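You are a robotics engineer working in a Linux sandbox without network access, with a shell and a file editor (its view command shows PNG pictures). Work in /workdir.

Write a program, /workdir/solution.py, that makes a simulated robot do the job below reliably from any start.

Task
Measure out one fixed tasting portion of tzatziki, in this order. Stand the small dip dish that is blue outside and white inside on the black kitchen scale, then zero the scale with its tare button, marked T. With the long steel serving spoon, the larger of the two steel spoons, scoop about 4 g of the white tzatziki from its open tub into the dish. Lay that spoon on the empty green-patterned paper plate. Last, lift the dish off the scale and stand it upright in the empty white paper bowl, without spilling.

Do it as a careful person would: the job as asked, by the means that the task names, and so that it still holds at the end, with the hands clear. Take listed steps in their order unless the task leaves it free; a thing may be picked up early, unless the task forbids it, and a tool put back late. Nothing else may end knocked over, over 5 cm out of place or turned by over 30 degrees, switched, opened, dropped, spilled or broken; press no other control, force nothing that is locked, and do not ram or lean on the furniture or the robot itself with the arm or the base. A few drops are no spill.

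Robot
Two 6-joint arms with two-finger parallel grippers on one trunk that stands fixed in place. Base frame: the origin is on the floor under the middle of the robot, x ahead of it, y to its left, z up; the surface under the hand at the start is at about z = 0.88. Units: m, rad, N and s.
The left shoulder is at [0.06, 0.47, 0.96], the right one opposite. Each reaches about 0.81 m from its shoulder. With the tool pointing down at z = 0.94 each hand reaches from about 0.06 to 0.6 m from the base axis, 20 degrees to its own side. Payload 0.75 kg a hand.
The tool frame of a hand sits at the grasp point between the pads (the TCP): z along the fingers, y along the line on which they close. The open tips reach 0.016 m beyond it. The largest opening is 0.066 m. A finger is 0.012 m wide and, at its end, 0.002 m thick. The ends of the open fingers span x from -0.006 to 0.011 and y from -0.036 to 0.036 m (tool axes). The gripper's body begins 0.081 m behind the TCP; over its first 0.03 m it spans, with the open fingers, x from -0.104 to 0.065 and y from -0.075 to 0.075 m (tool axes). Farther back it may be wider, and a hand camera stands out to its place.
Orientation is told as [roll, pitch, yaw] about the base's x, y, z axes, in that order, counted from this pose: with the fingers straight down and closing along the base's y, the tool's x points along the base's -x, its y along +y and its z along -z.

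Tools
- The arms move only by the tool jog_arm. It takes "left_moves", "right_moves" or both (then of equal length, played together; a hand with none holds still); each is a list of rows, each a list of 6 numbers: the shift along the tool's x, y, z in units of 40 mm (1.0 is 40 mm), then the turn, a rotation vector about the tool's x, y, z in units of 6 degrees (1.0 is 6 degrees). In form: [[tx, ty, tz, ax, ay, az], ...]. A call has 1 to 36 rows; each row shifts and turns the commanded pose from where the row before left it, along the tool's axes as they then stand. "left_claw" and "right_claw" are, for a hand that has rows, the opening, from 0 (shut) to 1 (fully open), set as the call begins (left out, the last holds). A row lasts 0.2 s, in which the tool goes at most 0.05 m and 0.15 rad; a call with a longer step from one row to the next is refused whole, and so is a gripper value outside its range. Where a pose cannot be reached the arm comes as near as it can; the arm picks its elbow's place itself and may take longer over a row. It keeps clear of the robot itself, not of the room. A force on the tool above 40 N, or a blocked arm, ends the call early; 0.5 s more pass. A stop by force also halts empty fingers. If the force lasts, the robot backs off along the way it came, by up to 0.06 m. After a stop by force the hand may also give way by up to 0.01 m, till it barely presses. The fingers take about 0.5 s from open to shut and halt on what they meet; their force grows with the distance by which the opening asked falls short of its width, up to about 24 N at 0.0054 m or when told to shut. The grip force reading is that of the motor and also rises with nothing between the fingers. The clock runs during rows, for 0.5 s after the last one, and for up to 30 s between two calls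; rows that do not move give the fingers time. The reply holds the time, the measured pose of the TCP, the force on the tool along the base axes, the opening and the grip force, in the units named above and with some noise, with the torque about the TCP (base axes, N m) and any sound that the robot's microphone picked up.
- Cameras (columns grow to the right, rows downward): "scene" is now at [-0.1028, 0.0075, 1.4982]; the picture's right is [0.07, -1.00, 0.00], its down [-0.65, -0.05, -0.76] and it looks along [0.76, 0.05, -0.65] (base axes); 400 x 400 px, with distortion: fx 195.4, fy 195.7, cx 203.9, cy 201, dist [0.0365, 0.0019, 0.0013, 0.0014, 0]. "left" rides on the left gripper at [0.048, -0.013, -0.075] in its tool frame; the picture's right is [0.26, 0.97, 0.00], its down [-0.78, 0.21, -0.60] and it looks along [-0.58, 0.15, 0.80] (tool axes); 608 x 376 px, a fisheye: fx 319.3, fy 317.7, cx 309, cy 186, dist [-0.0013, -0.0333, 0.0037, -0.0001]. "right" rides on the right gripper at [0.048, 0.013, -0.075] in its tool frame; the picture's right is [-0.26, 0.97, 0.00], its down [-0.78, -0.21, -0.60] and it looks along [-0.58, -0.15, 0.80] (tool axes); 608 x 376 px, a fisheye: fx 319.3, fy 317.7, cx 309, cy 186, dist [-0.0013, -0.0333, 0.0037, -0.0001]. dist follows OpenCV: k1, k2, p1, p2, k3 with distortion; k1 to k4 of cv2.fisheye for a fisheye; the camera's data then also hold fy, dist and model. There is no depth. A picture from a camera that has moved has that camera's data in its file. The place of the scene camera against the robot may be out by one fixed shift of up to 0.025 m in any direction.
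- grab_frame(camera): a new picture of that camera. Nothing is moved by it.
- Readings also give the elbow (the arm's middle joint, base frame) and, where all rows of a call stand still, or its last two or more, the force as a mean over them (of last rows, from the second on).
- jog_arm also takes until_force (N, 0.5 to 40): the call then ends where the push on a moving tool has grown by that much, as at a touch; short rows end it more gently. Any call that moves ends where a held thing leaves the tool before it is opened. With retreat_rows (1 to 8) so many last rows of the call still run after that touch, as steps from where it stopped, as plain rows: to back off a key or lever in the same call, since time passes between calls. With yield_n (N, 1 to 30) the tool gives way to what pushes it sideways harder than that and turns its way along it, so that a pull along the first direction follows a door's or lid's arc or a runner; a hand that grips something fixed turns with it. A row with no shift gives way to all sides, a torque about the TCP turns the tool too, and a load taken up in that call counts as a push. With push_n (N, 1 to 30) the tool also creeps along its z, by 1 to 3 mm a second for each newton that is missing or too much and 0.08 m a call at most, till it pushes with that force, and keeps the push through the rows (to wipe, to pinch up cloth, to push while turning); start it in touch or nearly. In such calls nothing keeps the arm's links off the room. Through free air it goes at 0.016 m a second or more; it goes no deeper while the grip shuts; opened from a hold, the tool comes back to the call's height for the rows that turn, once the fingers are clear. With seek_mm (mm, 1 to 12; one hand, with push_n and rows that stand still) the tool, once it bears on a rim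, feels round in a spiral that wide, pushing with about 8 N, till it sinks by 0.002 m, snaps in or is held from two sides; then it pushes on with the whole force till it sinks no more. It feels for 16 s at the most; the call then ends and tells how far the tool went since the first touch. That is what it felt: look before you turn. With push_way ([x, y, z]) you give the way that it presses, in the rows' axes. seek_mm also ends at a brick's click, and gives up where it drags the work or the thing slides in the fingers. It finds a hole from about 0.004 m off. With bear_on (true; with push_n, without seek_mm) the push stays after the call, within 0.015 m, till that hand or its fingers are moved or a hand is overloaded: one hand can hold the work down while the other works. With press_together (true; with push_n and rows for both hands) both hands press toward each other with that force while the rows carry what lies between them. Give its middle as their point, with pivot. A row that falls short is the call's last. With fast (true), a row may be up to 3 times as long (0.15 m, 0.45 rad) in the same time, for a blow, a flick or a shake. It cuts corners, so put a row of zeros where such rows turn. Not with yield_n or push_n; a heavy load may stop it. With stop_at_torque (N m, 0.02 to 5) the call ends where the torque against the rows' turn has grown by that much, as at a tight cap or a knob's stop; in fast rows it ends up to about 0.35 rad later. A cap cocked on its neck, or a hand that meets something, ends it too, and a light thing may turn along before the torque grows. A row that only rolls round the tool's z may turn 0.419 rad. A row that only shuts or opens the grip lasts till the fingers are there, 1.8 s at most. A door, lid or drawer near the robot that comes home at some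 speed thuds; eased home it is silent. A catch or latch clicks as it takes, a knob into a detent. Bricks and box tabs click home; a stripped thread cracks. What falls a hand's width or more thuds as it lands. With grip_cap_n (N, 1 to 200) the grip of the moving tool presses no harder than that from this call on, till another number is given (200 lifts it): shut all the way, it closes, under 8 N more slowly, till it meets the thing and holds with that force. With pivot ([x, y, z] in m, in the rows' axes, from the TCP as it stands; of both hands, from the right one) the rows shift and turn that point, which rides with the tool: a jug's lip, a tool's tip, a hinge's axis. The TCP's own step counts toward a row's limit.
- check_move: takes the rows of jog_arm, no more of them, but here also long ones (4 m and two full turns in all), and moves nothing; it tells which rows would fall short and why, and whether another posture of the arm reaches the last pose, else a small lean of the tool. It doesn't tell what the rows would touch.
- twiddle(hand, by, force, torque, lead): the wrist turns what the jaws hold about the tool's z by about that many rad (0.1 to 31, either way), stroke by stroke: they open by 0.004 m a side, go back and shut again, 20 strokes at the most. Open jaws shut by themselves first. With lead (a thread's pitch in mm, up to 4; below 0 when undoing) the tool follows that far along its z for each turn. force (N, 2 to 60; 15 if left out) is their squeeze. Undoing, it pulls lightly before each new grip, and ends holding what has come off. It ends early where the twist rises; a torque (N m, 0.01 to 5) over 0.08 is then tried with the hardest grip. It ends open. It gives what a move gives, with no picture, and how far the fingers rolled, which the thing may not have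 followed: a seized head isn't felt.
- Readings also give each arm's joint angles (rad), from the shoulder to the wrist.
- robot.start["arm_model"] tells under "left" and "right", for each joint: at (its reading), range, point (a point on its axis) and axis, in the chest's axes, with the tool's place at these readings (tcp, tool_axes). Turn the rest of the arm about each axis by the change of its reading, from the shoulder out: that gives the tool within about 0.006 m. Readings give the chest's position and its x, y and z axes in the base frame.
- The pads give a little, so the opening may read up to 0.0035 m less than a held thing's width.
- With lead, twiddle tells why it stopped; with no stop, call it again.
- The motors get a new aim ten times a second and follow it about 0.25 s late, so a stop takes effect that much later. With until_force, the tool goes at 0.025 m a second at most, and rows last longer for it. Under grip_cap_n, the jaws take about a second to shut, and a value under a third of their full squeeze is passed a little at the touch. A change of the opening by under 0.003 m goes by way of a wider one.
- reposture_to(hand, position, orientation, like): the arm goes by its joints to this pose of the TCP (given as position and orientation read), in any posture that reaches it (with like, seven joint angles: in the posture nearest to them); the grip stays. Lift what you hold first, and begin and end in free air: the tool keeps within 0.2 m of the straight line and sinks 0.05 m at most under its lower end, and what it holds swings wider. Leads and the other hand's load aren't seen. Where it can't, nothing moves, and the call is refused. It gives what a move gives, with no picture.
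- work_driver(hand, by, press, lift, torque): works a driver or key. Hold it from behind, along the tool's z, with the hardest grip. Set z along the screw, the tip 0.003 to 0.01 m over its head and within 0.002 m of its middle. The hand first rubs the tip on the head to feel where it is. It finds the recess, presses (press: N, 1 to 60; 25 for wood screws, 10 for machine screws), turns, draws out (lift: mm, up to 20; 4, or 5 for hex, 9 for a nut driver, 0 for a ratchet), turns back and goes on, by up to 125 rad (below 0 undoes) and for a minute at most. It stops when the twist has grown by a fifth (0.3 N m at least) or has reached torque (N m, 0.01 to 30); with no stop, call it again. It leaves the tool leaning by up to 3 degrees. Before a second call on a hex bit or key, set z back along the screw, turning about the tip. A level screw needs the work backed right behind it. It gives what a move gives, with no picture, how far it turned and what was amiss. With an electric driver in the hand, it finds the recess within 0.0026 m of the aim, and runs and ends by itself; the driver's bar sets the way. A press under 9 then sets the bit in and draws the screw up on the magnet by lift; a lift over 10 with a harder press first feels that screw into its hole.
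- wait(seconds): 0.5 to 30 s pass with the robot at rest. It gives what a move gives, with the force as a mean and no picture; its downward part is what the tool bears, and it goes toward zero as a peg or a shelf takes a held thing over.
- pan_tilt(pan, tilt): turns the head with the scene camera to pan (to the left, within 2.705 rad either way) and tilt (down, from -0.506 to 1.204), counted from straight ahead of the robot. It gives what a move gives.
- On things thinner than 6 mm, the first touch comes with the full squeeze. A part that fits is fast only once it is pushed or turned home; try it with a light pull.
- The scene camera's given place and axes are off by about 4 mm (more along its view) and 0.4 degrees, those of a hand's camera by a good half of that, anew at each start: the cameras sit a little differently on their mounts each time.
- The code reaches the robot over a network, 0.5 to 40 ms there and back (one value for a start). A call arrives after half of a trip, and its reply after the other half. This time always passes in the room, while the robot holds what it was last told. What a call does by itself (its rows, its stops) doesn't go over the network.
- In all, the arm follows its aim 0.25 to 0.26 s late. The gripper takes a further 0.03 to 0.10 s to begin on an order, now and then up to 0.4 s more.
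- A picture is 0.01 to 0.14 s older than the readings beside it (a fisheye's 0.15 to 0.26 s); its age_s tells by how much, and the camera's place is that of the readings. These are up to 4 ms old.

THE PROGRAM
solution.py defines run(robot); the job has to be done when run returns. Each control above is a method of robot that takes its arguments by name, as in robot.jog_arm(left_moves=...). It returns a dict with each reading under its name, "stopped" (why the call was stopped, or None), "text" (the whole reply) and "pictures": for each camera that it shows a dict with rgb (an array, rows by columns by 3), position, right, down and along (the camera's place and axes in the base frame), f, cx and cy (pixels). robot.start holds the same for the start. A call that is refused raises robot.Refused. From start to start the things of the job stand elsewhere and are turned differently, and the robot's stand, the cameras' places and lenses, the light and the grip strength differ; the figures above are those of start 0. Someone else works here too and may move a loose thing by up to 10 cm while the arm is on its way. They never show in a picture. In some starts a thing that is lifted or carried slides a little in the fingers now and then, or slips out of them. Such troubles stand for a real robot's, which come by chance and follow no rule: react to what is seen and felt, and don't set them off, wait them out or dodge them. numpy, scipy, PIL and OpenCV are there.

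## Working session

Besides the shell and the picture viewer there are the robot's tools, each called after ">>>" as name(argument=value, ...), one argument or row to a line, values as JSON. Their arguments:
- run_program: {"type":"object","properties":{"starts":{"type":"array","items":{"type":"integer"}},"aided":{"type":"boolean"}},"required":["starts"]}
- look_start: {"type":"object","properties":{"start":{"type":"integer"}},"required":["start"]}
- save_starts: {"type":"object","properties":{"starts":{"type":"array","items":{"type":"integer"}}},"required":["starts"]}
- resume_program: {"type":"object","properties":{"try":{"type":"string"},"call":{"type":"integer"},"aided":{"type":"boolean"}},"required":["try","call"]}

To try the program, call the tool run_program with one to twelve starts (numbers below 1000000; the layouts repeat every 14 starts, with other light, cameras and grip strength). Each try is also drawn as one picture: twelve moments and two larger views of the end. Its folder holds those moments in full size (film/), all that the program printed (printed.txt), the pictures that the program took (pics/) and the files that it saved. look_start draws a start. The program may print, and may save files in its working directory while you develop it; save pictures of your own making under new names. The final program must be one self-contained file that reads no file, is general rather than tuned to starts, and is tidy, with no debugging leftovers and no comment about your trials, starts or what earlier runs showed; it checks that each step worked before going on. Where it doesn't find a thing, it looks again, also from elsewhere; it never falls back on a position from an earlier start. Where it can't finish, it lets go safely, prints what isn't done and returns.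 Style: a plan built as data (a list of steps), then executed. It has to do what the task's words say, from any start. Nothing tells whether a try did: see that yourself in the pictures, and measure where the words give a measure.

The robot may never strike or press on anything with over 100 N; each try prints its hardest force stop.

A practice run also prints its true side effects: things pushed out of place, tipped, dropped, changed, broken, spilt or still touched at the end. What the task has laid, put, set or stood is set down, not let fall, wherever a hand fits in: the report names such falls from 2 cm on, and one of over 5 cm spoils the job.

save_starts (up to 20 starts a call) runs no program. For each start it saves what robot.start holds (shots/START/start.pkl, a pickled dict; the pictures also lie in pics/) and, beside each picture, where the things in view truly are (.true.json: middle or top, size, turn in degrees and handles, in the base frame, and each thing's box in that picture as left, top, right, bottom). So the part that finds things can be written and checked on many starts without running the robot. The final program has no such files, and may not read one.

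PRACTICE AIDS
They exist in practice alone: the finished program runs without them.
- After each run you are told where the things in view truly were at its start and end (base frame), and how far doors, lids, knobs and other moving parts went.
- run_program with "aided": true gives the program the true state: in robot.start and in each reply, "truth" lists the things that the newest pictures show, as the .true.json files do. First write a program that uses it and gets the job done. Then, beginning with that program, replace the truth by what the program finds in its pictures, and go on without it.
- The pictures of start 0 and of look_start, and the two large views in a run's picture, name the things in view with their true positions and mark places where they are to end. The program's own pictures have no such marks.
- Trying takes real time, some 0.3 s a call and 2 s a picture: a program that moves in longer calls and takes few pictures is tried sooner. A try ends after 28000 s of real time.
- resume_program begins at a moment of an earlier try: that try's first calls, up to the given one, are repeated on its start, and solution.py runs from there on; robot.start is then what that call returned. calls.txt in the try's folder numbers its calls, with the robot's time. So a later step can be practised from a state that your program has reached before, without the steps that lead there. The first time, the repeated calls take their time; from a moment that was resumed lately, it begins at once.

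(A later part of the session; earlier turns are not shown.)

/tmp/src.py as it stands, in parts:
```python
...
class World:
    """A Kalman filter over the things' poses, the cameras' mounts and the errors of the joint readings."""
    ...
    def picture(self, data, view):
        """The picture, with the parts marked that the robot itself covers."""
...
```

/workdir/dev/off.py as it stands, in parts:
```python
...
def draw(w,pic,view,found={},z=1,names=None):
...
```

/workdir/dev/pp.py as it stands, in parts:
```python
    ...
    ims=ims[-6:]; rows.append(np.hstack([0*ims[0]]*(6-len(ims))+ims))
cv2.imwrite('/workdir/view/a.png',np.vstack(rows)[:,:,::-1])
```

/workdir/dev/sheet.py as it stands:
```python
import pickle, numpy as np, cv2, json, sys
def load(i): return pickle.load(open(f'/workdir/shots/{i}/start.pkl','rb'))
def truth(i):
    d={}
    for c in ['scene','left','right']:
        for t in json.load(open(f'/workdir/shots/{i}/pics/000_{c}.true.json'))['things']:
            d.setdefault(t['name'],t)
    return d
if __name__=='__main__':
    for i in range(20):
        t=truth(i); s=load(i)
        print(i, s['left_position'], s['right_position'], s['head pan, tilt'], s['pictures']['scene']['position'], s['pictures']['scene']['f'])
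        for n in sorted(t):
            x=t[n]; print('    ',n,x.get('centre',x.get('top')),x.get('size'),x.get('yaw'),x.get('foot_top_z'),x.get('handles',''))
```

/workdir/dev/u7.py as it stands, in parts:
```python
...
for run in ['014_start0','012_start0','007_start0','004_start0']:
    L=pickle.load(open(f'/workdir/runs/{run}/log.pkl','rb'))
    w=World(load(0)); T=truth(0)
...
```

```bash
cd /workdir/dev/src; cat g_job.py
```

```text
# ---------------------------------------------------------------- the job

DOWN = np.diag([-1.0, 1, -1])
FLAT = np.array([[0.0, 0, 1], [1, 0, 0], [0, 1, 0]])    # fingers ahead, one above the other
PAD = pose(position=(0.003, 0, 0))                      # the middle of the pads, in the tool
FINGERTIP = pose(position=(0.003, 0, 0.016))
REST = {"left": pose(DOWN, (0.27, 0.42, 1.12)), "right": pose(DOWN, (0.27, -0.42, 1.12))}
LOOKOUTS = {"left": [(0.36, 0.3), (0.4, 0.08)], "right": [(0.36, -0.3), (0.4, -0.08)]}
WORK_AREA = (0.5, 0), (0.3, 0.6)                        # its middle and its half sizes

SEAT = {"scale": (0.018, 0, 0.018), "bowl": (0, 0, 0.002)}      # where the dish stands on them
HEIGHT = {"plate": 0.022, "bowl": 0.042, "tub": 0.067, "scale": 0.021, "spoon": 0.021}
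RADIUS = {"plate": 0.129, "bowl": 0.09, "tub": 0.055, "scale": 0.135, "spoon": 0.134, "dish": 0.042}
HELD_WIDTH = {"dish": (0.0007, 0.016), "spoon": (0.0007, 0.016)}
TARE_BUTTON = (-0.086, -0.055, 0.021)
DISH_PINCH = pose(about("y", -22) @ about("z", 90) @ DOWN, (-0.0385, 0, 0.025))   # the pads on the dish's rim
DISH_SAG = 5
HANDLE_END = np.array([-0.119, 0, 0.002])               # where the pads take the spoon
SPOON_NECK = pose(DOWN, (0.005, 0, 0.022))              # the pads at its point of balance
SPOON_BELLY = pose(position=(0.1, 0, 0.001))
SPOON_TIP = pose(position=(0.133, 0, 0.018))
SPOON_SAG = 4.5
LEVEL = 14              # the spoon's pitch, in degrees, at which it keeps its load
CARRYING_HEIGHT = 0.115


def heading(yaw, pitch, position):
    return pose(about("z", yaw) @ about("y", pitch), position)


def ahead(yaw, distance, rise=0.0):
    return about("z", yaw) @ [distance, 0, rise]


class Job:
    def __init__(self, robot):
        self.body = Body(robot)
        self.world = self.body.world
        self.lifted_from = {}
        self.spoon_laden = False

    # ---- finding things

    def free_hands(self):
        return [hand for hand in HANDS if not any(self.world.parent.get(name) == hand for name in THINGS)]

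    def floor_of(self, name):
        """The height of what a thing stands on."""
        if name == "dish" and name in self.world.local:
            for support, half_sizes in (("scale", (0.11, 0.084)), ("bowl", (0.06, 0.06))):
                if support in self.world.local and all(np.abs(self.world.relative(name, support)[0][:2, 3]) < half_sizes):
                    return TABLE + SEAT[support][2]
        return TABLE

    def spot(self, view, name, area=None):
        """Looks for a thing at its last place, then around it or in the given area; tells whether it shows."""
        picture, seen = self.body.look(view)
        return name in seen or self.search(picture, view, name, area or (self.world.position(name), (0.13, 0.13)))

    def search(self, picture, view, name, area):
        floor = self.floor_of(name)
        found = self.world.search(picture, view, name, *area, floor)
        if found and self.floor_of(name) != floor:
            found = self.world.search(picture, view, name, self.world.position(name), (0.04, 0.04), self.floor_of(name))
        return found

    def locate(self, name):
        """Makes sure where a thing is: if need be with the hands out of the way, then through their cameras."""
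        if name in self.world.local and self.spot("scene", name):
            return
        self.rest()
        if self.spot("scene", name, WORK_AREA):
            return
        for hand in self.free_hands():
            self.body.open_wide(hand)
            for place in LOOKOUTS[hand]:
                self.body.move(hand, self.body.within_reach(hand, pose(about("y", -15) @ DOWN, (*place, 1.1))))
                if self.spot(hand, name, (np.add(place, (0.05, 0)), (0.22, 0.22))):
                    return self.rest()
            self.rest()
        raise Trouble(f"the {name} isn't to be seen")

    def survey(self):
        self.rest()
        picture, seen = self.body.look("scene")
        for name in [name for name in THINGS if name not in seen and not self.search(picture, "scene", name, WORK_AREA)]:
            self.locate(name)
        for view in HANDS:
            self.body.look(view)

    def rise(self, hand, height):
        here = self.world.pose(hand)
        if here[2, 3] < height:
            self.body.move(hand, self.body.within_reach(hand, shifted(here, UP * (height - here[2, 3]))))

    def rest(self):
        for hand in self.free_hands():
            if gap(self.world.pose(hand), REST[hand]) > 0.04:
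                self.rise(hand, 1.06)
                self.body.swing(hand, REST[hand])

    def close_in(self, hand, name, stations, grip):
        """Goes through stations (functions that give poses from the thing's place), looking at the thing from each."""
        for _ in range(4):
            for station in stations:
                goal = station()
                self.body.move(hand, self.body.within_reach(hand, goal, grip), grip=grip, within=0.006)
                if not self.spot(hand, name) and not self.spot("scene", name):
                    raise Trouble(f"the {name} isn't where it was")
                if gap(goal, station()) > 0.022:
                    self.rise(hand, TABLE + 0.12)
                    break
            else:
                return
        raise Trouble(f"the {name} doesn't stay in place")

    def grips(self, hand, name):
        return HELD_WIDTH[name][0] < self.world.opening[hand] < HELD_WIDTH[name][1]

    def check_grip(self, hand, name):
        if not self.grips(hand, name):
            raise Trouble(f"the {name} isn't in the fingers")

    # ---- the dish

    def seat(self, support):
        return self.world.position(support, SEAT[support])

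    def dish_heading(self, position):
        return self.body.easiest("right", lambda yaw: [heading(yaw, 0, position + rise * UP) @ DISH_PINCH
                                                       for rise in (0, 0.07)], 0, 60)

    def take_dish(self):
        body, world = self.body, self.world
        yaw = self.dish_heading(world.position("dish"))

        def pinch(back, rise=0.0):
            return heading(yaw, 0, world.position("dish") + rise * UP) @ DISH_PINCH @ pose(position=(0, 0, -back))

        body.open_wide("right")
        self.close_in("right", "dish", [lambda: pinch(0.03, 0.08), lambda: pinch(0.036)], PAD)
        body.set_claw("right", 0.4)
        body.move("right", pinch(0.03), grip=PAD, within=0.003)
        body.move("right", pinch(0), grip=PAD, speed=0.04, within=0.0025)
        standing = self.lifted_from["dish"] = heading(yaw, 0, world.position("dish"))
        body.set_claw("right", 0)
        self.check_grip("right", "dish")
        rim = standing @ pose(position=DISH_PINCH[:3, 3])
        world.hold("dish", "right", inverse(world.pose("right")) @ rim @ pose(about("y", DISH_SAG)) @ inverse(rim) @ standing)
        world.allow_slide("dish", spread(4, 0.003))
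        body.move("right", shifted(world.pose("right"), 0.022 * UP), speed=0.04, within=0.006)
        self.check_grip("right", "dish")
        body.look("right")

    def move_held_dish(self, goal, speed, within):
        self.body.move("right", goal, grip=self.world.local["dish"], speed=speed, within=within)
        self.check_grip("right", "dish")

    def carry_dish(self, place):
        """Carries the dish to above a place, just high enough to pass over all that is in the way."""
        here = self.world.pose("dish")
        way = np.linspace(here[:2, 3], place[:2, 3], 30)
        height = TABLE + 0.033 + max([HEIGHT[name] for name in HEIGHT if np.linalg.norm(
            way - self.world.position(name)[:2], axis=1).min() < RADIUS[name] + RADIUS["dish"]], default=0)
        self.move_held_dish(heading(bearing(here[:3, 0]), 0, [*here[:2, 3], height]), 0.05, 0.005)
        self.move_held_dish(pose(place[:3, :3], [*place[:2, 3], height]), 0.07, 0.006)
        self.world.allow_slide("dish", spread(2, 0.002))

    def set_dish_down(self, place):
        body, world = self.body, self.world
        self.move_held_dish(shifted(place, 0.008 * UP), 0.04, 0.003)
        self.move_held_dish(shifted(place, -0.004 * UP), 0.02, 0.02)
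        body.set_claw("right", 0.38)
        world.stand("dish", world.pose("dish"), place[2, 3], 0.006)
        lifted = shifted(world.pose("right"), 0.014 * UP)
        body.move("right", lifted, speed=0.03, within=0.004)
        body.move("right", shifted(lifted @ pose(position=(0, 0, -0.012)), 0.02 * UP), speed=0.04)
        self.rise("right", TABLE + 0.13)
        body.open_wide("right")

    def dish_is_on(self, support):
        return np.linalg.norm(self.world.position("dish") - self.seat(support)) < 0.025

    def move_dish(self, support):
        self.locate(support)
        self.locate("dish")
        if self.dish_is_on(support):
            return
        self.take_dish()
        for _ in range(4):
            place = heading(self.dish_heading(self.seat(support)), 0, self.seat(support))
            self.carry_dish(place)
            if not (support in self.body.look("right")[1]) | self.spot("scene", support):
                self.carry_dish(self.lifted_from["dish"])
                self.locate(support)
            elif np.linalg.norm(self.seat(support) - place[:3, 3]) < 0.012:
                break
        else:
            raise Trouble(f"the {support} doesn't stay in view")
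        self.set_dish_down(pose(place[:3, :3], self.seat(support)))
        if not self.spot("right", "dish"):
            self.locate("dish")
        if not self.dish_is_on(support):
            raise Trouble(f"the dish isn't standing in the middle of the {support}")

    # ---- the scale

    def watch_display(self, aside=0.0):
        """Brings the right camera to where it sees the display, the dish and the tub between the open fingers."""
        offset = about("z", bearing(self.world.pose("scale")[:3, 0]) + aside) @ [-0.11, -0.13, 0.19]
        along = unit(-offset)
        right = unit(np.cross(UP, along))
        camera = pose(np.array([right, np.cross(along, right), along]).T @ about("x", -8),
                      self.world.position("scale", (-0.05, 0, 0.018)) + offset)
        self.body.open_wide("right")
        if gap(self.world.pose("right camera"), camera) > 0.025:
            self.body.move("right", camera, grip=self.world.local["right camera"])

    def glance(self):
        """The grams on the display, or None."""
        picture, seen = self.body.look("right", ["scale"])
        return read_display(picture, seen["scale"].frame) if seen else None

    def weigh(self):
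        for aside in (0, 12, -12, 24):
            self.watch_display(aside)
            grams = self.glance()
            if grams is not None:
                return grams
            self.spot("right", "scale")
        raise Trouble("the display can't be read")

    def tare(self):
        body, world = self.body, self.world

        def finger(yaw, rise):
            return pose(about("z", yaw) @ about("y", -10) @ DOWN, world.position("scale", TARE_BUTTON) + rise * UP)

        self.locate("scale")
        for depth in (0.005, 0.008, 0.011):
            yaw = body.easiest("right", lambda yaw: [finger(yaw, 0.06)], 20, 40)
            body.open_wide("right")
            self.close_in("right", "scale", [lambda: finger(yaw, 0.1), lambda: finger(yaw, 0.05)], FINGERTIP)
            body.set_claw("right", 0)
            body.move("right", finger(yaw, 0.009), grip=FINGERTIP, speed=0.05, within=0.0025)
            body.move("right", finger(yaw, -depth), grip=FINGERTIP, speed=0.02)
            body.move("right", finger(yaw, 0.07), grip=FINGERTIP, speed=0.06)
            if self.weigh() == 0:
                return
        raise Trouble("the scale doesn't show zero")

    # ---- taking the spoon and laying it down

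    def table_edge(self):
        """The x of the table's front edge: the farthest long line at which the picture darkens toward the robot."""
        picture = self.body.look("scene")[0]
        x, y = np.meshgrid(np.arange(0.1, 0.5, 0.001), np.linspace(-0.35, 0.5, 200))
        pixels = picture.pixels(carry(inverse(self.world.pose("scene camera")), np.dstack([x, y, 0 * x + TABLE])))
        levels = np.ma.array(np.log(picture.sample(picture.rgb, pixels).mean(2) + 10),
                             mask=picture.free[picture.cells(pixels)] == 0)
        steps = np.ma.median(levels[:, 4:] - levels[:, :-4], axis=0).filled(0)
        peaks = np.flatnonzero((steps[1:-1] > 0.05) & (steps[1:-1] >= steps[:-2]) & (steps[1:-1] > steps[2:]))
        if not len(peaks):
            raise Trouble("the table's edge isn't to be seen")
        return x[0, peaks[-1] + 3]

    def spoon_overhangs(self, edge):
        return self.world.position("spoon", HANDLE_END)[0] < edge - 0.012 and self.world.pose("spoon")[0, 0] > 0.85

    def draw_spoon_to(self, edge):
        """Shifts the spoon along the table till its handle stands out over the edge, where there is room."""
        body, world = self.body, self.world

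        def crowding(place):
            line = carry(place, np.linspace(HANDLE_END, SPOON_TIP[:3, 3], 20))[:, :2]
            gaps = [np.linalg.norm(line - world.position(name)[:2], axis=1).min() - RADIUS[name] for name in RADIUS
                    if name != "spoon"]
            return 10 * max(0, 0.045 - min(gaps)) + np.linalg.norm(place[:3, 3] - world.position("spoon"))

        def neck(rise):
            return shifted(world.pose("spoon") @ SPOON_NECK, rise * UP)

        body.open_wide("left")
        self.close_in("left", "spoon", [lambda: neck(0.13), lambda: neck(0.06)], PAD)
        place = min((pose(position=(edge - 0.028 - HANDLE_END[0], y, TABLE)) for y in np.arange(0, 0.3, 0.01)), key=crowding)
        body.set_claw("left", 0.45)
        body.move("left", neck(0.02), grip=PAD, speed=0.06, within=0.003)
        body.move("left", neck(0), grip=PAD, speed=0.03, within=0.003)
        body.set_claw("left", 0)
        self.check_grip("left", "spoon")
        body.move("left", neck(0.008), shifted(place @ SPOON_NECK, 0.008 * UP), grip=PAD, speed=0.04, within=0.004)
        body.move("left", place @ SPOON_NECK, grip=PAD, speed=0.02, within=0.004)
        body.set_claw("left", 0.45)
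        world.stand("spoon", place, TABLE, 0.006)
        body.move("left", neck(0.13), grip=PAD, speed=0.08)

    def handle_pinch(self, spoon, dip, back=0.0, rise=0.0):
        yaw = bearing(spoon[:3, 0])
        return pose(about("z", yaw) @ about("y", dip) @ FLAT, carry(spoon, HANDLE_END) + ahead(yaw, -back, rise))

    def take_spoon(self):
        body, world = self.body, self.world

        def pinch(*how):
            return self.handle_pinch(world.pose("spoon"), *how)

        if world.parent["spoon"]:
            return
        self.locate("spoon")
        for _ in range(3):
            edge = self.table_edge()
            if not self.spoon_overhangs(edge):
                self.draw_spoon_to(edge)
            body.open_wide("left")
            self.close_in("left", "spoon", [lambda: pose(about("y", -10) @ DOWN, world.position("spoon", (-0.05, 0, 0.17))),
                                            lambda: pinch(40, 0.02, 0.14), lambda: pinch(22, 0.045, 0.065)], PAD)
            if self.spoon_overhangs(edge):
                break
            self.rest()
        else:
            raise Trouble("the spoon's handle doesn't stand out over the table's edge")
        body.set_claw("left", 0.7)
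        body.move("left", pinch(22, 0.042, 0.017), grip=PAD, speed=0.06, within=0.003)
        if "spoon" not in body.look("left")[1]:
            raise Trouble("the spoon isn't where it was")
        body.move("left", pinch(22), grip=PAD, speed=0.04, within=0.002)
        body.set_claw("left", 0)
        self.check_grip("left", "spoon")
        self.lifted_from["spoon"] = world.pose("spoon")
        handle = carry(inverse(world.pose("left")), world.position("spoon", HANDLE_END))
        body.move("left", pinch(8, 0, 0.05), grip=PAD, speed=0.04)
        world.hold("spoon", "left", pose(FLAT.T @ about("y", SPOON_SAG), handle * [1, 0, 1]) @ pose(position=-HANDLE_END))
        world.allow_slide("spoon", spread(2.5, 0.002))
        self.check_grip("left", "spoon")
        self.look_at_spoon()

    def set_spoon_down(self, place, dip):
        """Rests the spoon's bowl, then its handle, so that it has the given pose; the fingers end at this dip."""
        body, world = self.body, self.world
        yaw = bearing(place[:3, 0])
        belly = heading(yaw, 22, carry(place, SPOON_BELLY[:3, 3]))
        body.move("left", shifted(belly, 0.006 * UP), grip=world.local["spoon"] @ SPOON_BELLY, speed=0.04, within=0.003)
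        body.move("left", self.handle_pinch(place, (22 + dip) / 2, -0.004, 0.03), self.handle_pinch(place, dip, 0, 0.005),
                  grip=PAD, speed=0.03, within=0.004)
        body.set_claw("left", 0.3)
        world.place("spoon", place, spread([2, 2, 4], [0.008, 0.008, 0.002]))
        body.move("left", self.handle_pinch(place, dip, 0.038, 0.009), self.handle_pinch(place, dip, 0.048, 0.035),
                  grip=PAD, speed=0.04)

    def lay_spoon(self):
        body, world = self.body, self.world

        def on_plate(yaw):
            return heading(yaw, 5.5, world.position("plate") + ahead(yaw, -0.035, 0.011))

        self.locate("plate")
        if world.parent["spoon"] or not self.spoon_is_on_plate():
            self.take_spoon()
            for _ in range(4):
                yaw = body.easiest("left", lambda yaw: [self.handle_pinch(on_plate(yaw), *how) for how in (
                    (33, 0, 0.005), (18, -0.01, 0.085), (33, 0.048, 0.035))], 30, 50)
                if self.hover("plate", yaw, 22, 0.1, 0.05):
                    break
            else:
                raise Trouble("the plate doesn't stay in view")
            self.set_spoon_down(on_plate(yaw), 33)
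            world.stand("plate", world.pose("plate"), TABLE, 0.01)
            self.rest()
            if not self.spoon_is_on_plate():
                raise Trouble("the spoon isn't lying on the plate")

    def spoon_is_on_plate(self):
        for view in ("scene", "left"):
            if {"spoon", "plate"} <= set(self.body.look(view)[1]):
                return np.linalg.norm(self.world.position("spoon", (0.04, 0, 0)) - self.world.position("plate")) < 0.06
        return False

    # ---- working with the spoon

    def tip(self):
        return self.world.local["spoon"] @ SPOON_TIP

    def tip_over(self, name, yaw, pitch, beyond, height):
        """The pose of the spoon's tip at this height above the table, somewhat beyond a thing's middle."""
        return heading(yaw, pitch, [*(self.world.position(name) + ahead(yaw, beyond))[:2], TABLE + height])

    def spoon_heading(self, name, pitches, liked):
        return self.body.easiest("left", lambda yaw: [self.tip_over(name, yaw, pitch, 0.015, 0.07) @ inverse(self.tip())
                                                      for pitch in np.linspace(*pitches, 5)], liked, 35)

    def steepest(self, name, yaw, most):
        """The steepest pitch, up to most, at which the arm can hold the spoon over a thing."""
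        return max((pitch for pitch in range(LEVEL, most + 1) if self.body.reaches(
            "left", self.tip_over(name, yaw, pitch, 0.012, 0.07) @ inverse(self.tip()))), default=LEVEL)

    def move_tip(self, *goals, speed=0.06, within=0.03):
        self.body.move("left", *goals, grip=self.tip(), speed=speed, within=within)
        self.check_grip("left", "spoon")

    def look_at_spoon(self):
        """Sees how the spoon lies in the fingers now; gives the names of all things that showed."""
        self.world.allow_slide("spoon", spread(0.5, 0.0005))
        seen = {name for view in HANDS for name in self.body.look(view)[1]}
        if "spoon" not in seen:
            raise Trouble("the spoon isn't to be seen in the fingers")
        return seen

    def hover(self, name, yaw, pitch, beyond, height):
        """Carries the spoon over everything to above a thing; tells whether the thing is still there."""
        here, place = self.world.pose("spoon") @ SPOON_TIP, self.world.position(name)
        above = self.tip_over(name, yaw, pitch, beyond, CARRYING_HEIGHT)
        if np.linalg.norm(here[:2, 3] - above[:2, 3]) > 0.03:
            self.move_tip(shifted(here, UP * max(0, TABLE + CARRYING_HEIGHT - here[2, 3])), within=0.012)
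            self.move_tip(above, speed=0.07)
        if name not in self.look_at_spoon() and not self.spot("scene", name) and not self.spot("right", name):
            self.locate(name)
        if np.linalg.norm(self.world.position(name) - place) > 0.015:
            return False
        self.move_tip(self.tip_over(name, yaw, pitch, beyond, height), speed=0.05, within=0.004)
        return True

    def go_over(self, name, pitches, beyond, height):
        """Takes the spoon to above the tub or the dish at the first of the pitches; gives a heading fit for all."""
        for _ in range(4):
            yaw = self.spoon_heading(name, pitches, -20)
            if self.hover(name, yaw, pitches[0], beyond, height):
                return yaw
        raise Trouble(f"the {name} doesn't stay in place")

    def scoop(self, depth):
        """Dips the spoon's tip to this height above the table, its neck clear of the tub's rim, and draws it out."""
        pitch = np.degrees(np.arcsin((0.076 - depth) / 0.1))
        yaw = self.go_over("tub", (pitch, LEVEL), 0.034, 0.08)
        self.move_tip(self.tip_over("tub", yaw, pitch, 0.034, 0.056), speed=0.03, within=0.004)
        if "tub" not in self.look_at_spoon():
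            del self.world.local["tub"]
            raise Trouble("the tub isn't under the spoon")
        self.move_tip(self.tip_over("tub", yaw, pitch, 0.034, depth), speed=0.025, within=0.006)
        self.body.wait(1)
        self.spoon_laden = True
        self.move_tip(self.tip_over("tub", yaw, 23, 0.03, depth + 0.046), speed=0.15)

    def drain(self, pitch):
        """Rocks the spoon over the tub, so that all runs off that it doesn't hold at this pitch."""
        yaw = bearing(self.world.pose("spoon")[:3, 0])
        low, high = (self.tip_over("tub", yaw, angle, 0.02, 0.075) for angle in (pitch - 4, pitch))
        self.move_tip(*[high, high, high, low] * 3, speed=0.12)
        self.move_tip(self.tip_over("tub", yaw, LEVEL, 0.025, 0.085), speed=0.08)

    def pour(self, pitch, stride, grams):
        """Tips the spoon over the dish in short strokes, each steeper, till the display shows so many grams."""
        yaw = self.go_over("dish", (LEVEL, 38), 0.012, 0.072)
        steepest, shown = self.steepest("dish", yaw, 48), 0
        while shown < grams and pitch < steepest + 3:
            low, high = (self.tip_over("dish", yaw, min(pitch, steepest) - back, 0.012, 0.068) for back in (7, 0))
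            self.move_tip(high, high, high, low, speed=0.11)
            shown = max(shown, self.glance() or 0)
            pitch += stride if shown == 0 or shown == grams - 1 > 2 else stride / 2
        self.move_tip(self.tip_over("dish", yaw, LEVEL, 0.02, 0.08))
        return shown >= grams

    def measure_out(self, wanted):
        """Gives the dish nearly all from a full spoon, and the last gram from a nearly empty one."""
        self.take_spoon()
        self.locate("tub")
        self.watch_display()
        depth, grams, enough_left = 0.029, -1, False
        for _ in range(7):
            if self.spoon_laden:
                self.go_over("tub", (LEVEL, 35), 0.025, 0.085)
                self.body.wait(1)
            before, grams = grams, self.weigh()
            if grams >= wanted:
                return
            if not enough_left:
                depth = max(0.017, depth - 0.004 * (grams == before))
                self.scoop(depth)
            pitch = 24 if grams < wanted - 1 else 32
            self.drain(pitch)
            enough_left = self.pour(pitch, 1.5, max(wanted - 1, grams + 1))
        raise Trouble(f"the dish holds less than {wanted} g")

    def empty_spoon(self):
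        if not self.world.parent["spoon"] or not self.spoon_laden:
            return
        yaw = self.go_over("tub", (LEVEL, 52), 0.025, 0.085)
        steepest = self.steepest("tub", yaw, 62)
        low, high = (self.tip_over("tub", yaw, angle, 0.003, 0.072) for angle in (steepest - 5, steepest))
        self.move_tip(self.tip_over("tub", yaw, 35, 0.012, 0.078), high, speed=0.08)
        self.move_tip(*[low, high, high, high] * 2, speed=0.1)
        self.move_tip(self.tip_over("tub", yaw, 35, 0.012, 0.082), self.tip_over("tub", yaw, LEVEL, 0.025, 0.09), speed=0.08)
        self.spoon_laden = False

    # ---- when something goes wrong

    def recover(self):
        """Notes what has left the fingers, stands a held dish back, and takes the free hands away."""
        body, world = self.body, self.world
        body.wait(1)
        for name in HELD_WIDTH:
            if world.parent.get(name) and not self.grips(world.parent[name], name):
                world.stand(name, world.pose(name), TABLE, 0.01)
                world.stand(name, world.pose(name), self.floor_of(name), 0.01)
        if world.parent.get("dish"):
            self.carry_dish(self.lifted_from["dish"])
            self.set_dish_down(self.lifted_from["dish"])
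        for hand in self.free_hands():
            if world.position(hand)[2] < TABLE + 0.08:
                body.set_claw(hand, max(0.4, min(1, world.opening[hand] / FULL_OPENING)))
                body.move(hand, world.pose(hand) @ pose(position=(0, 0, -0.05)), speed=0.05)
        self.rest()

    def put_spoon_back(self):
        if self.world.parent.get("spoon"):
            here, place = self.world.pose("spoon") @ SPOON_TIP, self.lifted_from["spoon"]
            above = heading(bearing(place[:3, 0]), LEVEL, carry(place, SPOON_TIP[:3, 3]))
            self.move_tip(*(pose(frame[:3, :3], [*frame[:2, 3], TABLE + CARRYING_HEIGHT]) for frame in (here, above)))
            self.set_spoon_down(place, 22)

    def attempt(self, title, action, *arguments, tries=4):
        """Does a step, anew if it goes wrong; tells whether it worked."""
        for _ in range(tries):
            try:
                action(self, *arguments)
                return True
            except Trouble as trouble:
                print(f"Trying to {title}: {trouble}.")
            if action is not Job.recover:
                self.attempt("free the hands", Job.recover, tries=2)
        return False


PLAN = [
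    ("find the things", Job.survey),
    ("stand the dish on the scale", Job.move_dish, "scale"),
    ("zero the scale", Job.tare),
    ("scoop 4 g of tzatziki into the dish", Job.measure_out, 4),
    ("give what is left on the spoon back to the tub", Job.empty_spoon),
    ("lay the spoon on the plate", Job.lay_spoon),
    ("stand the dish in the bowl", Job.move_dish, "bowl"),
    ("take the hands away", Job.rest),
]
GIVING_UP = [
    ("give what is left on the spoon back to the tub", Job.empty_spoon),
    ("put the spoon back", Job.put_spoon_back),
    ("take the hands away", Job.rest),
]


def run(robot):
    job = Job(robot)
    for number, step in enumerate(PLAN):
        if not job.attempt(*step):
            for last_step in GIVING_UP:
                job.attempt(*last_step, tries=2)
            print("Not done: " + "; ".join(title for title, *_ in PLAN[number:]) + ".")
            return
```

```bash
cd /workdir/dev; ls; ls ../runs | tail -60; cat ih.py; cat mk.py; cat x2_body.py
```

```text
d.sh
e1.py
e10.py
e11.py
e12.py
e2.py
e3.py
e4.py
e5.py
e6.py
e7.py
e8.py
e9.py
ed.py
fit.py
geo.py
ih.py
kin.py
lib0.py
lib1.py
m.sh
mk.py
mk.sh
mk2.sh
off.py
p.sh
pics.py
pp.py
r1.py
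r2.py
r3.py
s.sh
sheet.py
show.py
sn.py
src
src_old1
t1.pkl
t1.py
t2.pkl
t2.py
t3.py
t4.py
t_tub.py
u1.py
u2.py
u3.py
u4.py
u5.py
u6.py
u7.py
u8.py
u9.py
v.py
x1.py
x2.py
x2_body.py
x_grip.py
xl.py
zdev.py
zoom.py
047_start9
048_start1
048_start12
048_start14
048_start2
048_start3
048_start5
048_start6
048_start7
049_start1
049_start12
049_start14
049_start2
049_start3
049_start5
049_start6
049_start7
050_start1
050_start12
050_start14
050_start2
050_start3
050_start5
050_start6
050_start7
051_start1
051_start12
051_start13
051_start14
051_start15
051_start18
051_start2
051_start3
051_start5
052_start1
052_start12
052_start13
052_start14
052_start15
052_start18
052_start2
052_start3
052_start5
053_start1
053_start12
053_start13
053_start14
053_start2
053_start5
054_start1
054_start11
054_start12
054_start13
054_start14
054_start16
054_start2
054_start3
054_start5
054_start6
054_start7
from off import *
for d in sorted(glob.glob(f'/workdir/runs/{sys.argv[1]}_start*'),key=lambda d:int(d.split('start')[1])):
    if len(sys.argv)>2 and int(d.split('start')[1]) not in eval(sys.argv[2]): continue
    L=pickle.load(open(d+'/log.pkl','rb')); w=World(load(int(d.split('start')[1])%14)); print('==',d[-11:])
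    for h,c in pickle.load(open(glob.glob(d+'/state_*.pkl')[0],'rb'))['chains'].items(): w.chains[h].__dict__.update(c)
    for i,r in enumerate(L):
        w.__dict__.update(pickle.loads(r['after'])); t=r['truth'].get('serving spoon'); ts=r['truth'].get('kitchen scale')
        if ts: off=w.position('scale')-true_pose('scale',ts)[:3,3] if 'scale' in w.local else 0
        if r['view']=='left' and w.parent.get('spoon') and t:
            def f(S):
                S=pose(FLAT)@S; h=carry(S,HANDLE_END)*1000
                return 'h(%5.1f %5.1f %5.1f) yaw%5.1f pitch%5.1f'%(*h,bearing(S[:3,0]),-np.degrees(np.arcsin(S[2,0])))
            print(' L%d c%d t%.0f w%.1f'%(i,r['call'],r['time'],w.opening['left']*1000),'true',f(inverse(w.pose('left'))@shifted(true_pose('spoon',t),off)),'| est',f(w.local['spoon']),'tilt',t.get('tilt'))
import sys,glob,base64,py_compile
# usage: mk.py [final] [resume=RUN:CALL] [first=N] [last=N] [exp=file] [quiet]
a=dict((x.split('=')+[1])[:2] for x in sys.argv[1:])
s=''.join(open(f).read() for f in sorted(glob.glob('/workdir/dev/src/[a-y]_*.py')))
if 'final' in a: s=''.join(l for l in s.splitlines(True) if 'picture.note' not in l)
else:
    s+=open('/workdir/dev/zdev.py').read()
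    if 'resume' in a:
        r,c=a['resume'].split(':'); s+='RESUME=%r\n'%base64.b64encode(open(f'/workdir/runs/{r}/state_{c}.pkl','rb').read())
    for k in('first','last'):
        if k in a: s+=f'{k.upper()}={a[k]}\n'
    if 'dry' in a: s+='DRY=True\n'
    if 'quiet' in a: s+='VERBOSE=False\n'
    if 'exp' in a: s+=open('/workdir/dev/'+a['exp']).read()+'\nEXPERIMENT=experiment\n'
open('/workdir/solution.py','w').write(s); py_compile.compile('/workdir/solution.py',doraise=True)
VAR={3:0,6:0,7:0,11:0,16:0,12:-40,14:-40,1:-40,2:25,5:25,13:25}
def experiment(job):
    global VERBOSE
    VERBOSE=False; w,b=job.world,job.body; n=start_no(job); psi=VAR[n]
    job.survey(); off=w.position('scale')-_true('scale',b._ts)[:3,3]
    T=lambda: [t for t in b.robot.last.get('truth') or [] if 'serving spoon'==t['name']][0]
    G=pose(position=(.003,0,-.005 if psi else 0)); H=np.array([-.122 if psi else -.119,0,.002])
    pinch=lambda *how: job.handle_pinch(w.pose('spoon'),*how)
    def slant(*how): return shifted(pinch(*how),ahead(0,H[0]+.119))@pose(about('y',psi))
    for k in range(3):
        job.locate('spoon')
        if not job.spoon_overhangs(job.table_edge()): job.draw_spoon_to(job.table_edge())
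        b.open_wide('left')
        job.close_in("left", "spoon", [lambda: pose(about("y", -10) @ DOWN, w.position("spoon", (-0.05, 0, 0.17))),lambda: pinch(40, 0.02, 0.14), lambda: pinch(22, 0.045, 0.065)], PAD)
        if job.spoon_overhangs(job.table_edge()): break
        job.rest()
    b.set_claw("left", 0.7); b.move("left", pinch(22, 0.042, 0.017), grip=PAD, speed=0.06, within=0.003); b.look('left')
    if psi: b.move("left", slant(22, 0.042, 0.017), grip=G, speed=0.06, within=0.003); b.look('left')
    b.move("left", slant(22), grip=G, speed=0.04, within=0.002); b.set_claw('left',0); job.check_grip('left','spoon')
    b.move("left", slant(8,0,.05), slant(12,-.03,.15), grip=G, speed=0.04)
    loc=G@pose(about('y',-psi)@FLAT.T@about('y',4.5))@pose(position=-H); tip=loc@SPOON_TIP; p0=(w.pose('left')@tip)[:3,3]
    r=b.robot.grab_frame(camera='left'); b.robot.grab_frame(camera='scene')
    def at(p): return heading(0,p,p0)
    print('F',n,psi,'w%.1f f%.0f'%(w.opening['left']*1000,b.robot.last['left_finger_force']),end=' '); last=None
    for i in range(44):
        b.move('left',at(30),at(30),at(30),at(23),grip=tip,speed=.11,within=.05); s=inverse(loc)@inverse(w.pose('left'))@shifted(_true('spoon',T()),off)
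        v=np.r_[(carry(s,H)-H)[:2]*1000,bearing(s[:3,0]),-np.degrees(np.arcsin(s[2,0]))]
        if last is None or np.abs(v-last).max()>3 or i==43: print('| %d: %.0f,%.0f y%.0f p%.0f'%(i,*v),end=' '); last=v
    print(); b.robot.grab_frame(camera='left')
```

```bash
cd /workdir/dev; cat zdev.py off.py; for f in s.sh d.sh m.sh p.sh; do echo "--$f"; cat $f; done; cat v.py; python3 ih.py 047 "[12,1]" | head -60; nproc
```

```text
# ======== dev wrapper
import time as _time, pickle, base64
_T0=_time.time()
import base64, traceback, sys
np.set_printoptions(precision=1,suppress=True,linewidth=200)
_NAMES={'plate':'paper plate','bowl':'paper bowl','tub':'tzatziki tub','dish':'dip dish','scale':'kitchen scale','spoon':'serving spoon'}
LOG=[]; SEEN={}
def _true(n,t):
    c=np.array(t['centre']); yaw=t['yaw']+(90 if n=='scale' else 0)
    if n=='spoon':
        R=about('z',yaw)@about('y',t.get('tilt',0)); return pose(R,c-R@[0,0,.0105])
    return pose(about('z',yaw),[c[0],c[1],c[2]-.015 if n=='dish' else TABLE])
class Spy:
    def __init__(s,robot,calls=0): s.robot=robot; s.start=robot.start; s.Refused=robot.Refused; s.calls=calls; s.truth={}; s.time=robot.start.get('time',0); s.last=robot.start
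    def __getattr__(s,name):
        def f(**k):
            r=getattr(s.robot,name)(**k); s.calls+=1
            if 'time' in r: s.time=r['time']
            if 'left_width' in r: s.last=r
            if name=='grab_frame':
                s.truth={t['name']:t for t in r.get('truth') or []}
                for n in('paper plate','paper bowl','tzatziki tub','kitchen scale','dip dish','serving spoon'):
                    if n in s.truth:
                        c=np.array(s.truth[n]['centre']); o=SEEN.get(n); SEEN[n]=c
                        if o is not None and np.abs(o-c).max()>.004 and max(o[2],c[2])<{'dip dish':.9,'serving spoon':.895}.get(n,1): print('  !!MOVED',n,o*1000,(c-o)*1000,s.truth[n].get('yaw'))
            if r.get('stopped'): print('  STOPPED',s.calls,r['stopped'])
            return r
        return f
def _state(w): return pickle.dumps({k:v for k,v in w.__dict__.items() if k!='chains'})
_look=Body.look
def look(self,view,names=THINGS):
    before=_state(self.world); pic,seen=_look(self,view,names); w=self.world; spy=self.robot; out=[]
    for n in names:
        if n not in w.local: continue
        v=pic.in_view(n,w.relative(n,view+' camera')[0])
        if n not in seen and v<.3: continue
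        s=f'{n}:{seen[n].support:.2f}' if n in seen else f'[{n} {v:.1f}]'
        t=spy.truth.get(_NAMES[n]); ts=spy.truth.get('kitchen scale') or getattr(self,'_ts',None); self._ts=ts
        if t and ts and n in('dish','spoon') :
            off=(w.position('scale')-_true('scale',ts)[:3,3]); T=_true(n,t)
            if n=='spoon':
                e=twist_between(T@SPOON_TIP,w.pose(n)@SPOON_TIP); s+=f'(tip{(e[3:]-off)*1000} yaw{np.degrees(e[2]):.1f} pitch{-np.degrees(np.arcsin(w.pose(n)[2,0])):.1f}/{t.get("tilt",0)})'
            else: s+=f'({(w.position(n)-T[:3,3]-off)*1000} tilt{np.degrees(np.arccos(min(1,w.pose(n)[2,2]))):.0f}/{t.get("tilt",0)})'
        out.append(s)
    print(f'  L{len(LOG)} c{spy.calls} t{spy.time:.0f} {view}',' '.join(out))
    LOG.append(dict(view=view,data=dict(pic.data),before=before,after=_state(w),truth=spy.truth,seen=list(seen),call=spy.calls,time=spy.time))
    return pic,seen
Body.look=look
_move=Body.move
def move(self,hand,*goals,grip=np.eye(4),**k):
    c=self.robot.calls; _move(self,hand,*goals,grip=grip,**k); m=twist_between(goals[-1],self.world.pose(hand)@grip); r=self.robot.last
    if VERBOSE: print(f'    m c{self.robot.calls} {hand} n{self.robot.calls-c} to{goals[-1][:3,3]*1000} miss{m[3:]*1000}{np.degrees(m[:3])} w{self.world.opening[hand]*1000:.1f} F{r[hand+"_wrist_force"]}')
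Body.move=move
_play=Body.play
def play(self,hand,rows,**k):
    aim=self.aim[hand]
    try:
        _play(self,hand,rows,**k)
        if LAGS: print('      lag',self.robot.calls,hand,twist_between(aim,self.world.chains[hand].forward(self.world.joints[hand])[0])*[57,57,57,1e3,1e3,1e3],np.degrees(self.lag[hand]),'F',self.robot.last[hand+'_wrist_force'],[t for t in self.robot.last['text'].split('\n') if ':' not in t[:22]][:3])
    except Trouble:
        w=self.world; print('  FELL aim',aim[:3,3]*1000,'miss',twist_between(aim,w.chains[hand].forward(w.joints[hand])[0])*[57,57,57,1e3,1e3,1e3],'q',np.degrees(w.joints[hand]),'aimed',(lambda q:q is not None and np.degrees(q))(w.chains[hand].solve(aim,w.joints[hand])),self.robot.last['text'][:400].replace('\n',' | ')); raise
Body.play=play
_ns=World.notice_slide
def ns(self,picture,name,camera):
    c=self.covariance.trace(); _ns(self,picture,name,camera)
    if self.covariance.trace()>c: print('  SLIDE',name,camera)
World.notice_slide=ns
_search=World.search
def search(self,picture,view,name,*a):
    old=self.position(name) if name in self.local else np.zeros(3); r=_search(self,picture,view,name,*a)
    print('  SEARCH',view,name,r and (self.position(name)*1000,(self.position(name)-old)*1000 if old.any() else ''))
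    if LOG: LOG[-1]['after']=_state(self); LOG[-1]['seen']+=[name] if r else []
    return r
World.search=search
_rd=read_display
def read_display(p,f):
    p.note=None; r=_rd(p,f); LOG[-1]['display']=p.note; print('  display',r,p.note and '(%d %.2f, %d %.2f)'%p.note[1:]); return r
def checkpoint(job,tag):
    b=job.body; st=dict(tag=tag,calls=b.robot.calls,world=_state(job.world),chains={h:c.__dict__ for h,c in job.world.chains.items()},
        body={k:v for k,v in b.__dict__.items() if k not in('robot','world')},job={k:v for k,v in job.__dict__.items() if k not in('body','world')})
    pickle.dump(st,open(f'state_{b.robot.calls}.pkl','wb')); print('## checkpoint',tag,'call',b.robot.calls,'t',b.robot.time,'real %.0f'%(_time.time()-_T0))
def restore(robot,st):
    job=Job.__new__(Job); b=Body.__new__(Body); w=World.__new__(World)
    w.__dict__.update(pickle.loads(st['world'])); w.chains={}
    for h,d in st['chains'].items(): w.chains[h]=Chain.__new__(Chain); w.chains[h].__dict__.update(d)
    b.__dict__.update(st['body']); b.world=w; b.robot=Spy(robot,st['calls']); job.__dict__.update(st['job']); job.body=b; job.world=w
    return job
def _wrap(name):
    f=getattr(Job,name)
    def g(job,*a,**k):
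        checkpoint(job,name); return f(job,*a,**k)
    setattr(Job,name,g); return f,g
_sub=dict(_wrap(n) for n in ['survey','move_dish','tare','measure_out','take_spoon','draw_spoon_to','scoop','drain','pour','empty_spoon','lay_spoon','set_spoon_down','set_dish_down'] if hasattr(Job,n))
PLAN=[(p[0],_sub.get(p[1],p[1]),*p[2:]) for p in PLAN]
def dry_measure(job,wanted):
    checkpoint(job,'measure'); job.take_spoon(); job.locate('tub'); job.watch_display()
    yaw=job.go_over("tub",(28,LEVEL),.034,.08); job.move_tip(job.tip_over("tub",yaw,28,.034,.056),speed=.03,within=.004); job.look_at_spoon()
    job.move_tip(job.tip_over("tub",yaw,23,.03,.08),speed=.03)
    yaw=job.go_over("dish",(LEVEL,38),.012,.072); st=job.steepest('dish',yaw,48); print('  DISH yaw',yaw,'steepest',st)
    for p in (26,st):
        lo,hi=(job.tip_over("dish",yaw,p-b,.012,.068) for b in (7,0)); job.move_tip(lo,speed=.05); job.move_tip(hi,hi,hi,lo,speed=.11); job.glance()
    job.move_tip(job.tip_over("dish",yaw,LEVEL,.02,.08)); job.spoon_laden=True; job.weigh()
DRY=False; LAGS=False
_run=run; VERBOSE=True; RESUME=None; FIRST=0; LAST=99; EXPERIMENT=None
def run(robot):
    global PLAN,Job
    full=PLAN; real=Job
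    try:
        if DRY: PLAN=[(p[0],dry_measure,4) if 'scoop' in p[0] else p for p in PLAN]
        PLAN=PLAN[FIRST:LAST]
        if RESUME:
            job=restore(robot,pickle.loads(base64.b64decode(RESUME)))
            if EXPERIMENT: return EXPERIMENT(job)
            init=Job.__init__; Job.__init__=lambda s,r: s.__dict__.update(job.__dict__)
            _run(job.body.robot)
        elif EXPERIMENT: EXPERIMENT(Job(Spy(robot)))
        else: _run(Spy(robot))
    except Exception: traceback.print_exc(file=sys.stdout)
    finally:
        PLAN=full; pickle.dump(LOG,open('log.pkl','wb')); print('END real %.0f'%(_time.time()-_T0)); print('.'*2500)
import sys,pickle,time,glob
sys.path.insert(0,'/workdir/dev')
src=''.join(open(f).read() for f in sorted(glob.glob('/workdir/dev/src/[a-y]_*.py')))
exec(compile(src,'SRC','exec'))
open('/tmp/src.py','w').write(src)
from sheet import load,truth
from fit import sheet
np.set_printoptions(precision=2,suppress=True,linewidth=200)
NAMES={'plate':'paper plate','bowl':'paper bowl','tub':'tzatziki tub','dish':'dip dish','scale':'kitchen scale','spoon':'serving spoon'}
def true_pose(n,t):
    c=np.array(t['centre']); yaw=t['yaw']+(90 if n=='scale' else 0)
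    if n=='spoon' and t.get('tilt'):
        R=about('z',yaw)@about('y',t['tilt']); return pose(R,c-R@[0,0,.0105])
    z=t['foot_top_z'][0]+.001 if 'foot_top_z' in t and n=='dish' and c[2]>.9 else TABLE
    if n=='dish': z=c[2]-.015
    return pose(about('z',yaw),[c[0],c[1],z])
def draw(w,pic,view,found={},z=1,names=None):
    im=cv2.resize(pic.data['rgb'],None,fx=z,fy=z,interpolation=cv2.INTER_CUBIC)
    m=cv2.resize(pic.free,None,fx=z,fy=z,interpolation=cv2.INTER_NEAREST)
    im[m==0]=(im[m==0]*.8+np.array([0,0,30])).astype(np.uint8)
    for n in names or THINGS:
        if n not in w.local: continue
        f=w.relative(n,view+' camera')[0]
        for u in pic.pixels(carry(f,outline(n,f)[0])):
            if np.abs(u).max()<3000: cv2.circle(im,tuple(int(round((v+.5)*z-.5)) for v in u),1,(0,255,0) if n in found else (255,0,0),-1)
    return im
--s.sh
#!/bin/bash
# s.sh RUNPREFIX : short digest of a batch
for d in $(ls -d /workdir/runs/$1_start* | sort -t t -k3 -n); do echo "=== $(basename $d) $(grep -E '^END' $d/printed.txt)"; grep -E "Trying|Not done|!!MOVED|SLIDE|STOPPED|Error|DISH|${2:-zzzz}" $d/printed.txt | sed -E 's/ +/ /g; s/\[ /[/g' | cut -c1-170 | head -${3:-14}; done
--d.sh
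#!/bin/bash
# d.sh RUNPREFIX : dosing digest
for d in $(ls -d /workdir/runs/$1_start* | sort -t t -k3 -n); do echo "$(basename $d): $(awk '/checkpoint (scoop|drain|pour|empty_spoon|lay_spoon)/{printf "%s@%s ",$3,$5} /^  display/{printf "%s ",$2} /^Trying|^Not done/{printf "<%s> ",$0}' $d/printed.txt)"; done
--m.sh
#!/bin/bash
for d in $(ls -d /workdir/runs/$1_start*); do grep -E "^M |STOPPED|Error|Trouble" $d/printed.txt | sed -E 's/ +/ /g; s/\[ /[/' | awk '/^M /{if(!h){h=1; printf "%s (%s %s %s) %s %s:",$2,$3,$4,$5,$8,$9}; gsub(/[\[\]]/,""); printf " | %.0f,%.0f y%.0f p%.0f",$11,$12,$15,$17; next} {printf " <%s>",substr($0,1,70)} END{print ""}'; done
--p.sh
#!/bin/bash
# p.sh RUN [from-pattern]
grep -v '^\.\.\.' /workdir/runs/$1/printed.txt | sed -E 's/ +/ /g; s/\[ /[/g; s/ \]/]/g' | awk -v p="${2:-.}" '$0~p{f=1} f' | sed -E "s/ F\[.*//; s/dish:[0-9.]+\([^)]*\)/dish/" | cut -c1-230
from off import *
L=pickle.load(open(f'/workdir/runs/{sys.argv[1]}/log.pkl','rb')); w=World(load(int(sys.argv[1].split('start')[1])%14))
st=sorted(glob.glob(f'/workdir/runs/{sys.argv[1]}/state_*.pkl'))
if st:
    for h,d in pickle.load(open(st[0],'rb'))['chains'].items(): w.chains[h].__dict__.update(d)
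def get(i,k='after'):
    r=L[i]; w.__dict__.update(pickle.loads(r[k])); return r,w.picture(r['data'],r['view'])
if __name__=='__main__':
    ims=[]
    for i in eval(sys.argv[2]):
        if i>=len(L): break
        r,pic=get(i); names=['none'] if 'raw' in sys.argv else None
        if 'raw' in sys.argv: pic.free[:]=1
        if r['view']=='scene':
            c=pic.pixels(carry(inverse(w.pose('scene camera')),[.42,.05,.9])); x,y=np.clip((c*2.5-[304,188]).astype(int),0,[392,624]); im=draw(w,pic,'scene',r['seen'],2.5,names)[y:y+376,x:x+608].copy()
        else: im=draw(w,pic,r['view'],r['seen'],1,names)
        cv2.putText(im,f"{i} {r['view']}",(5,20),0,.6,(255,255,0),2); ims.append(im)
    sheet(ims,3 if len(ims)>4 else 2,'a.png')
== 047_start12
 L21 c59 t72 w1.8 true h(  0.7   2.8   0.8) yaw -0.6 pitch  4.0 | est h( -1.0   4.0   0.3) yaw -1.2 pitch  4.1 tilt 13
 L24 c64 t78 w1.8 true h(  0.5   3.2   0.2) yaw -1.2 pitch  4.0 | est h( -1.8   3.7   0.7) yaw -1.0 pitch  4.8 tilt 28
 L26 c68 t81 w1.8 true h( -0.7   3.4   2.2) yaw -1.2 pitch  5.1 | est h(  0.9   3.4   1.3) yaw -1.0 pitch  4.7 tilt 28
 L28 c77 t96 w1.9 true h(  1.9   6.3   1.8) yaw -4.5 pitch  4.6 | est h(  1.2   3.6   4.3) yaw -3.6 pitch  5.7 tilt 14
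 L50 c124 t142 w1.7 true h(  1.1  13.4   1.9) yaw -8.5 pitch  4.9 | est h(  5.5   5.7   7.5) yaw -0.3 pitch -2.0 tilt 13
 L53 c129 t146 w1.8 true h( -0.5  14.7   2.0) yaw -8.4 pitch  2.2 | est h(  0.4  11.3  14.0) yaw  0.7 pitch -4.7 tilt 18
 L56 c139 t168 w1.0 true h(  3.6  21.6   2.6) yaw-13.1 pitch  6.1 | est h( -1.6  11.1  14.1) yaw  0.6 pitch -5.4 tilt 32
2
```

```bash
cd /workdir/dev; cat > w1.py <<'E'
from off import *
run=sys.argv[1]
L=pickle.load(open(f'/workdir/runs/{run}/log.pkl','rb')); w=World(load(int(run.split('start')[1])%14))
for h,d in pickle.load(open(glob.glob(f'/workdir/runs/{run}/state_*.pkl')[0],'rb'))['chains'].items(): w.chains[h].__dict__.update(d)
ims=[]
for i in eval(sys.argv[2]):
    r=L[i]; w.__dict__.update(pickle.loads(r['after'])); pic=w.picture(r['data'],r['view']); pic.free[:]=1
    g=(255*(r['data']['rgb']/255.)**.6).astype(np.uint8); pic.data=dict(pic.data,rgb=g)
    for names in (['none'],['spoon']):
        im=draw(w,pic,'left',['spoon'],3,names)[0:280*3,260*3:420*3].copy(); cv2.putText(im,str(i),(5,20),0,.6,(255,255,0),2); ims.append(im)
n=len(ims)//2
cv2.imwrite('/workdir/view/a.png',cv2.resize(np.vstack([np.hstack(ims[0::2]),np.hstack(ims[1::2])]),None,fx=.8,fy=.8,interpolation=cv2.INTER_AREA)[...,::-1])
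E
python3 w1.py 047_start12 "[21,28,50,53,56]"
```

```text
(no output)
```

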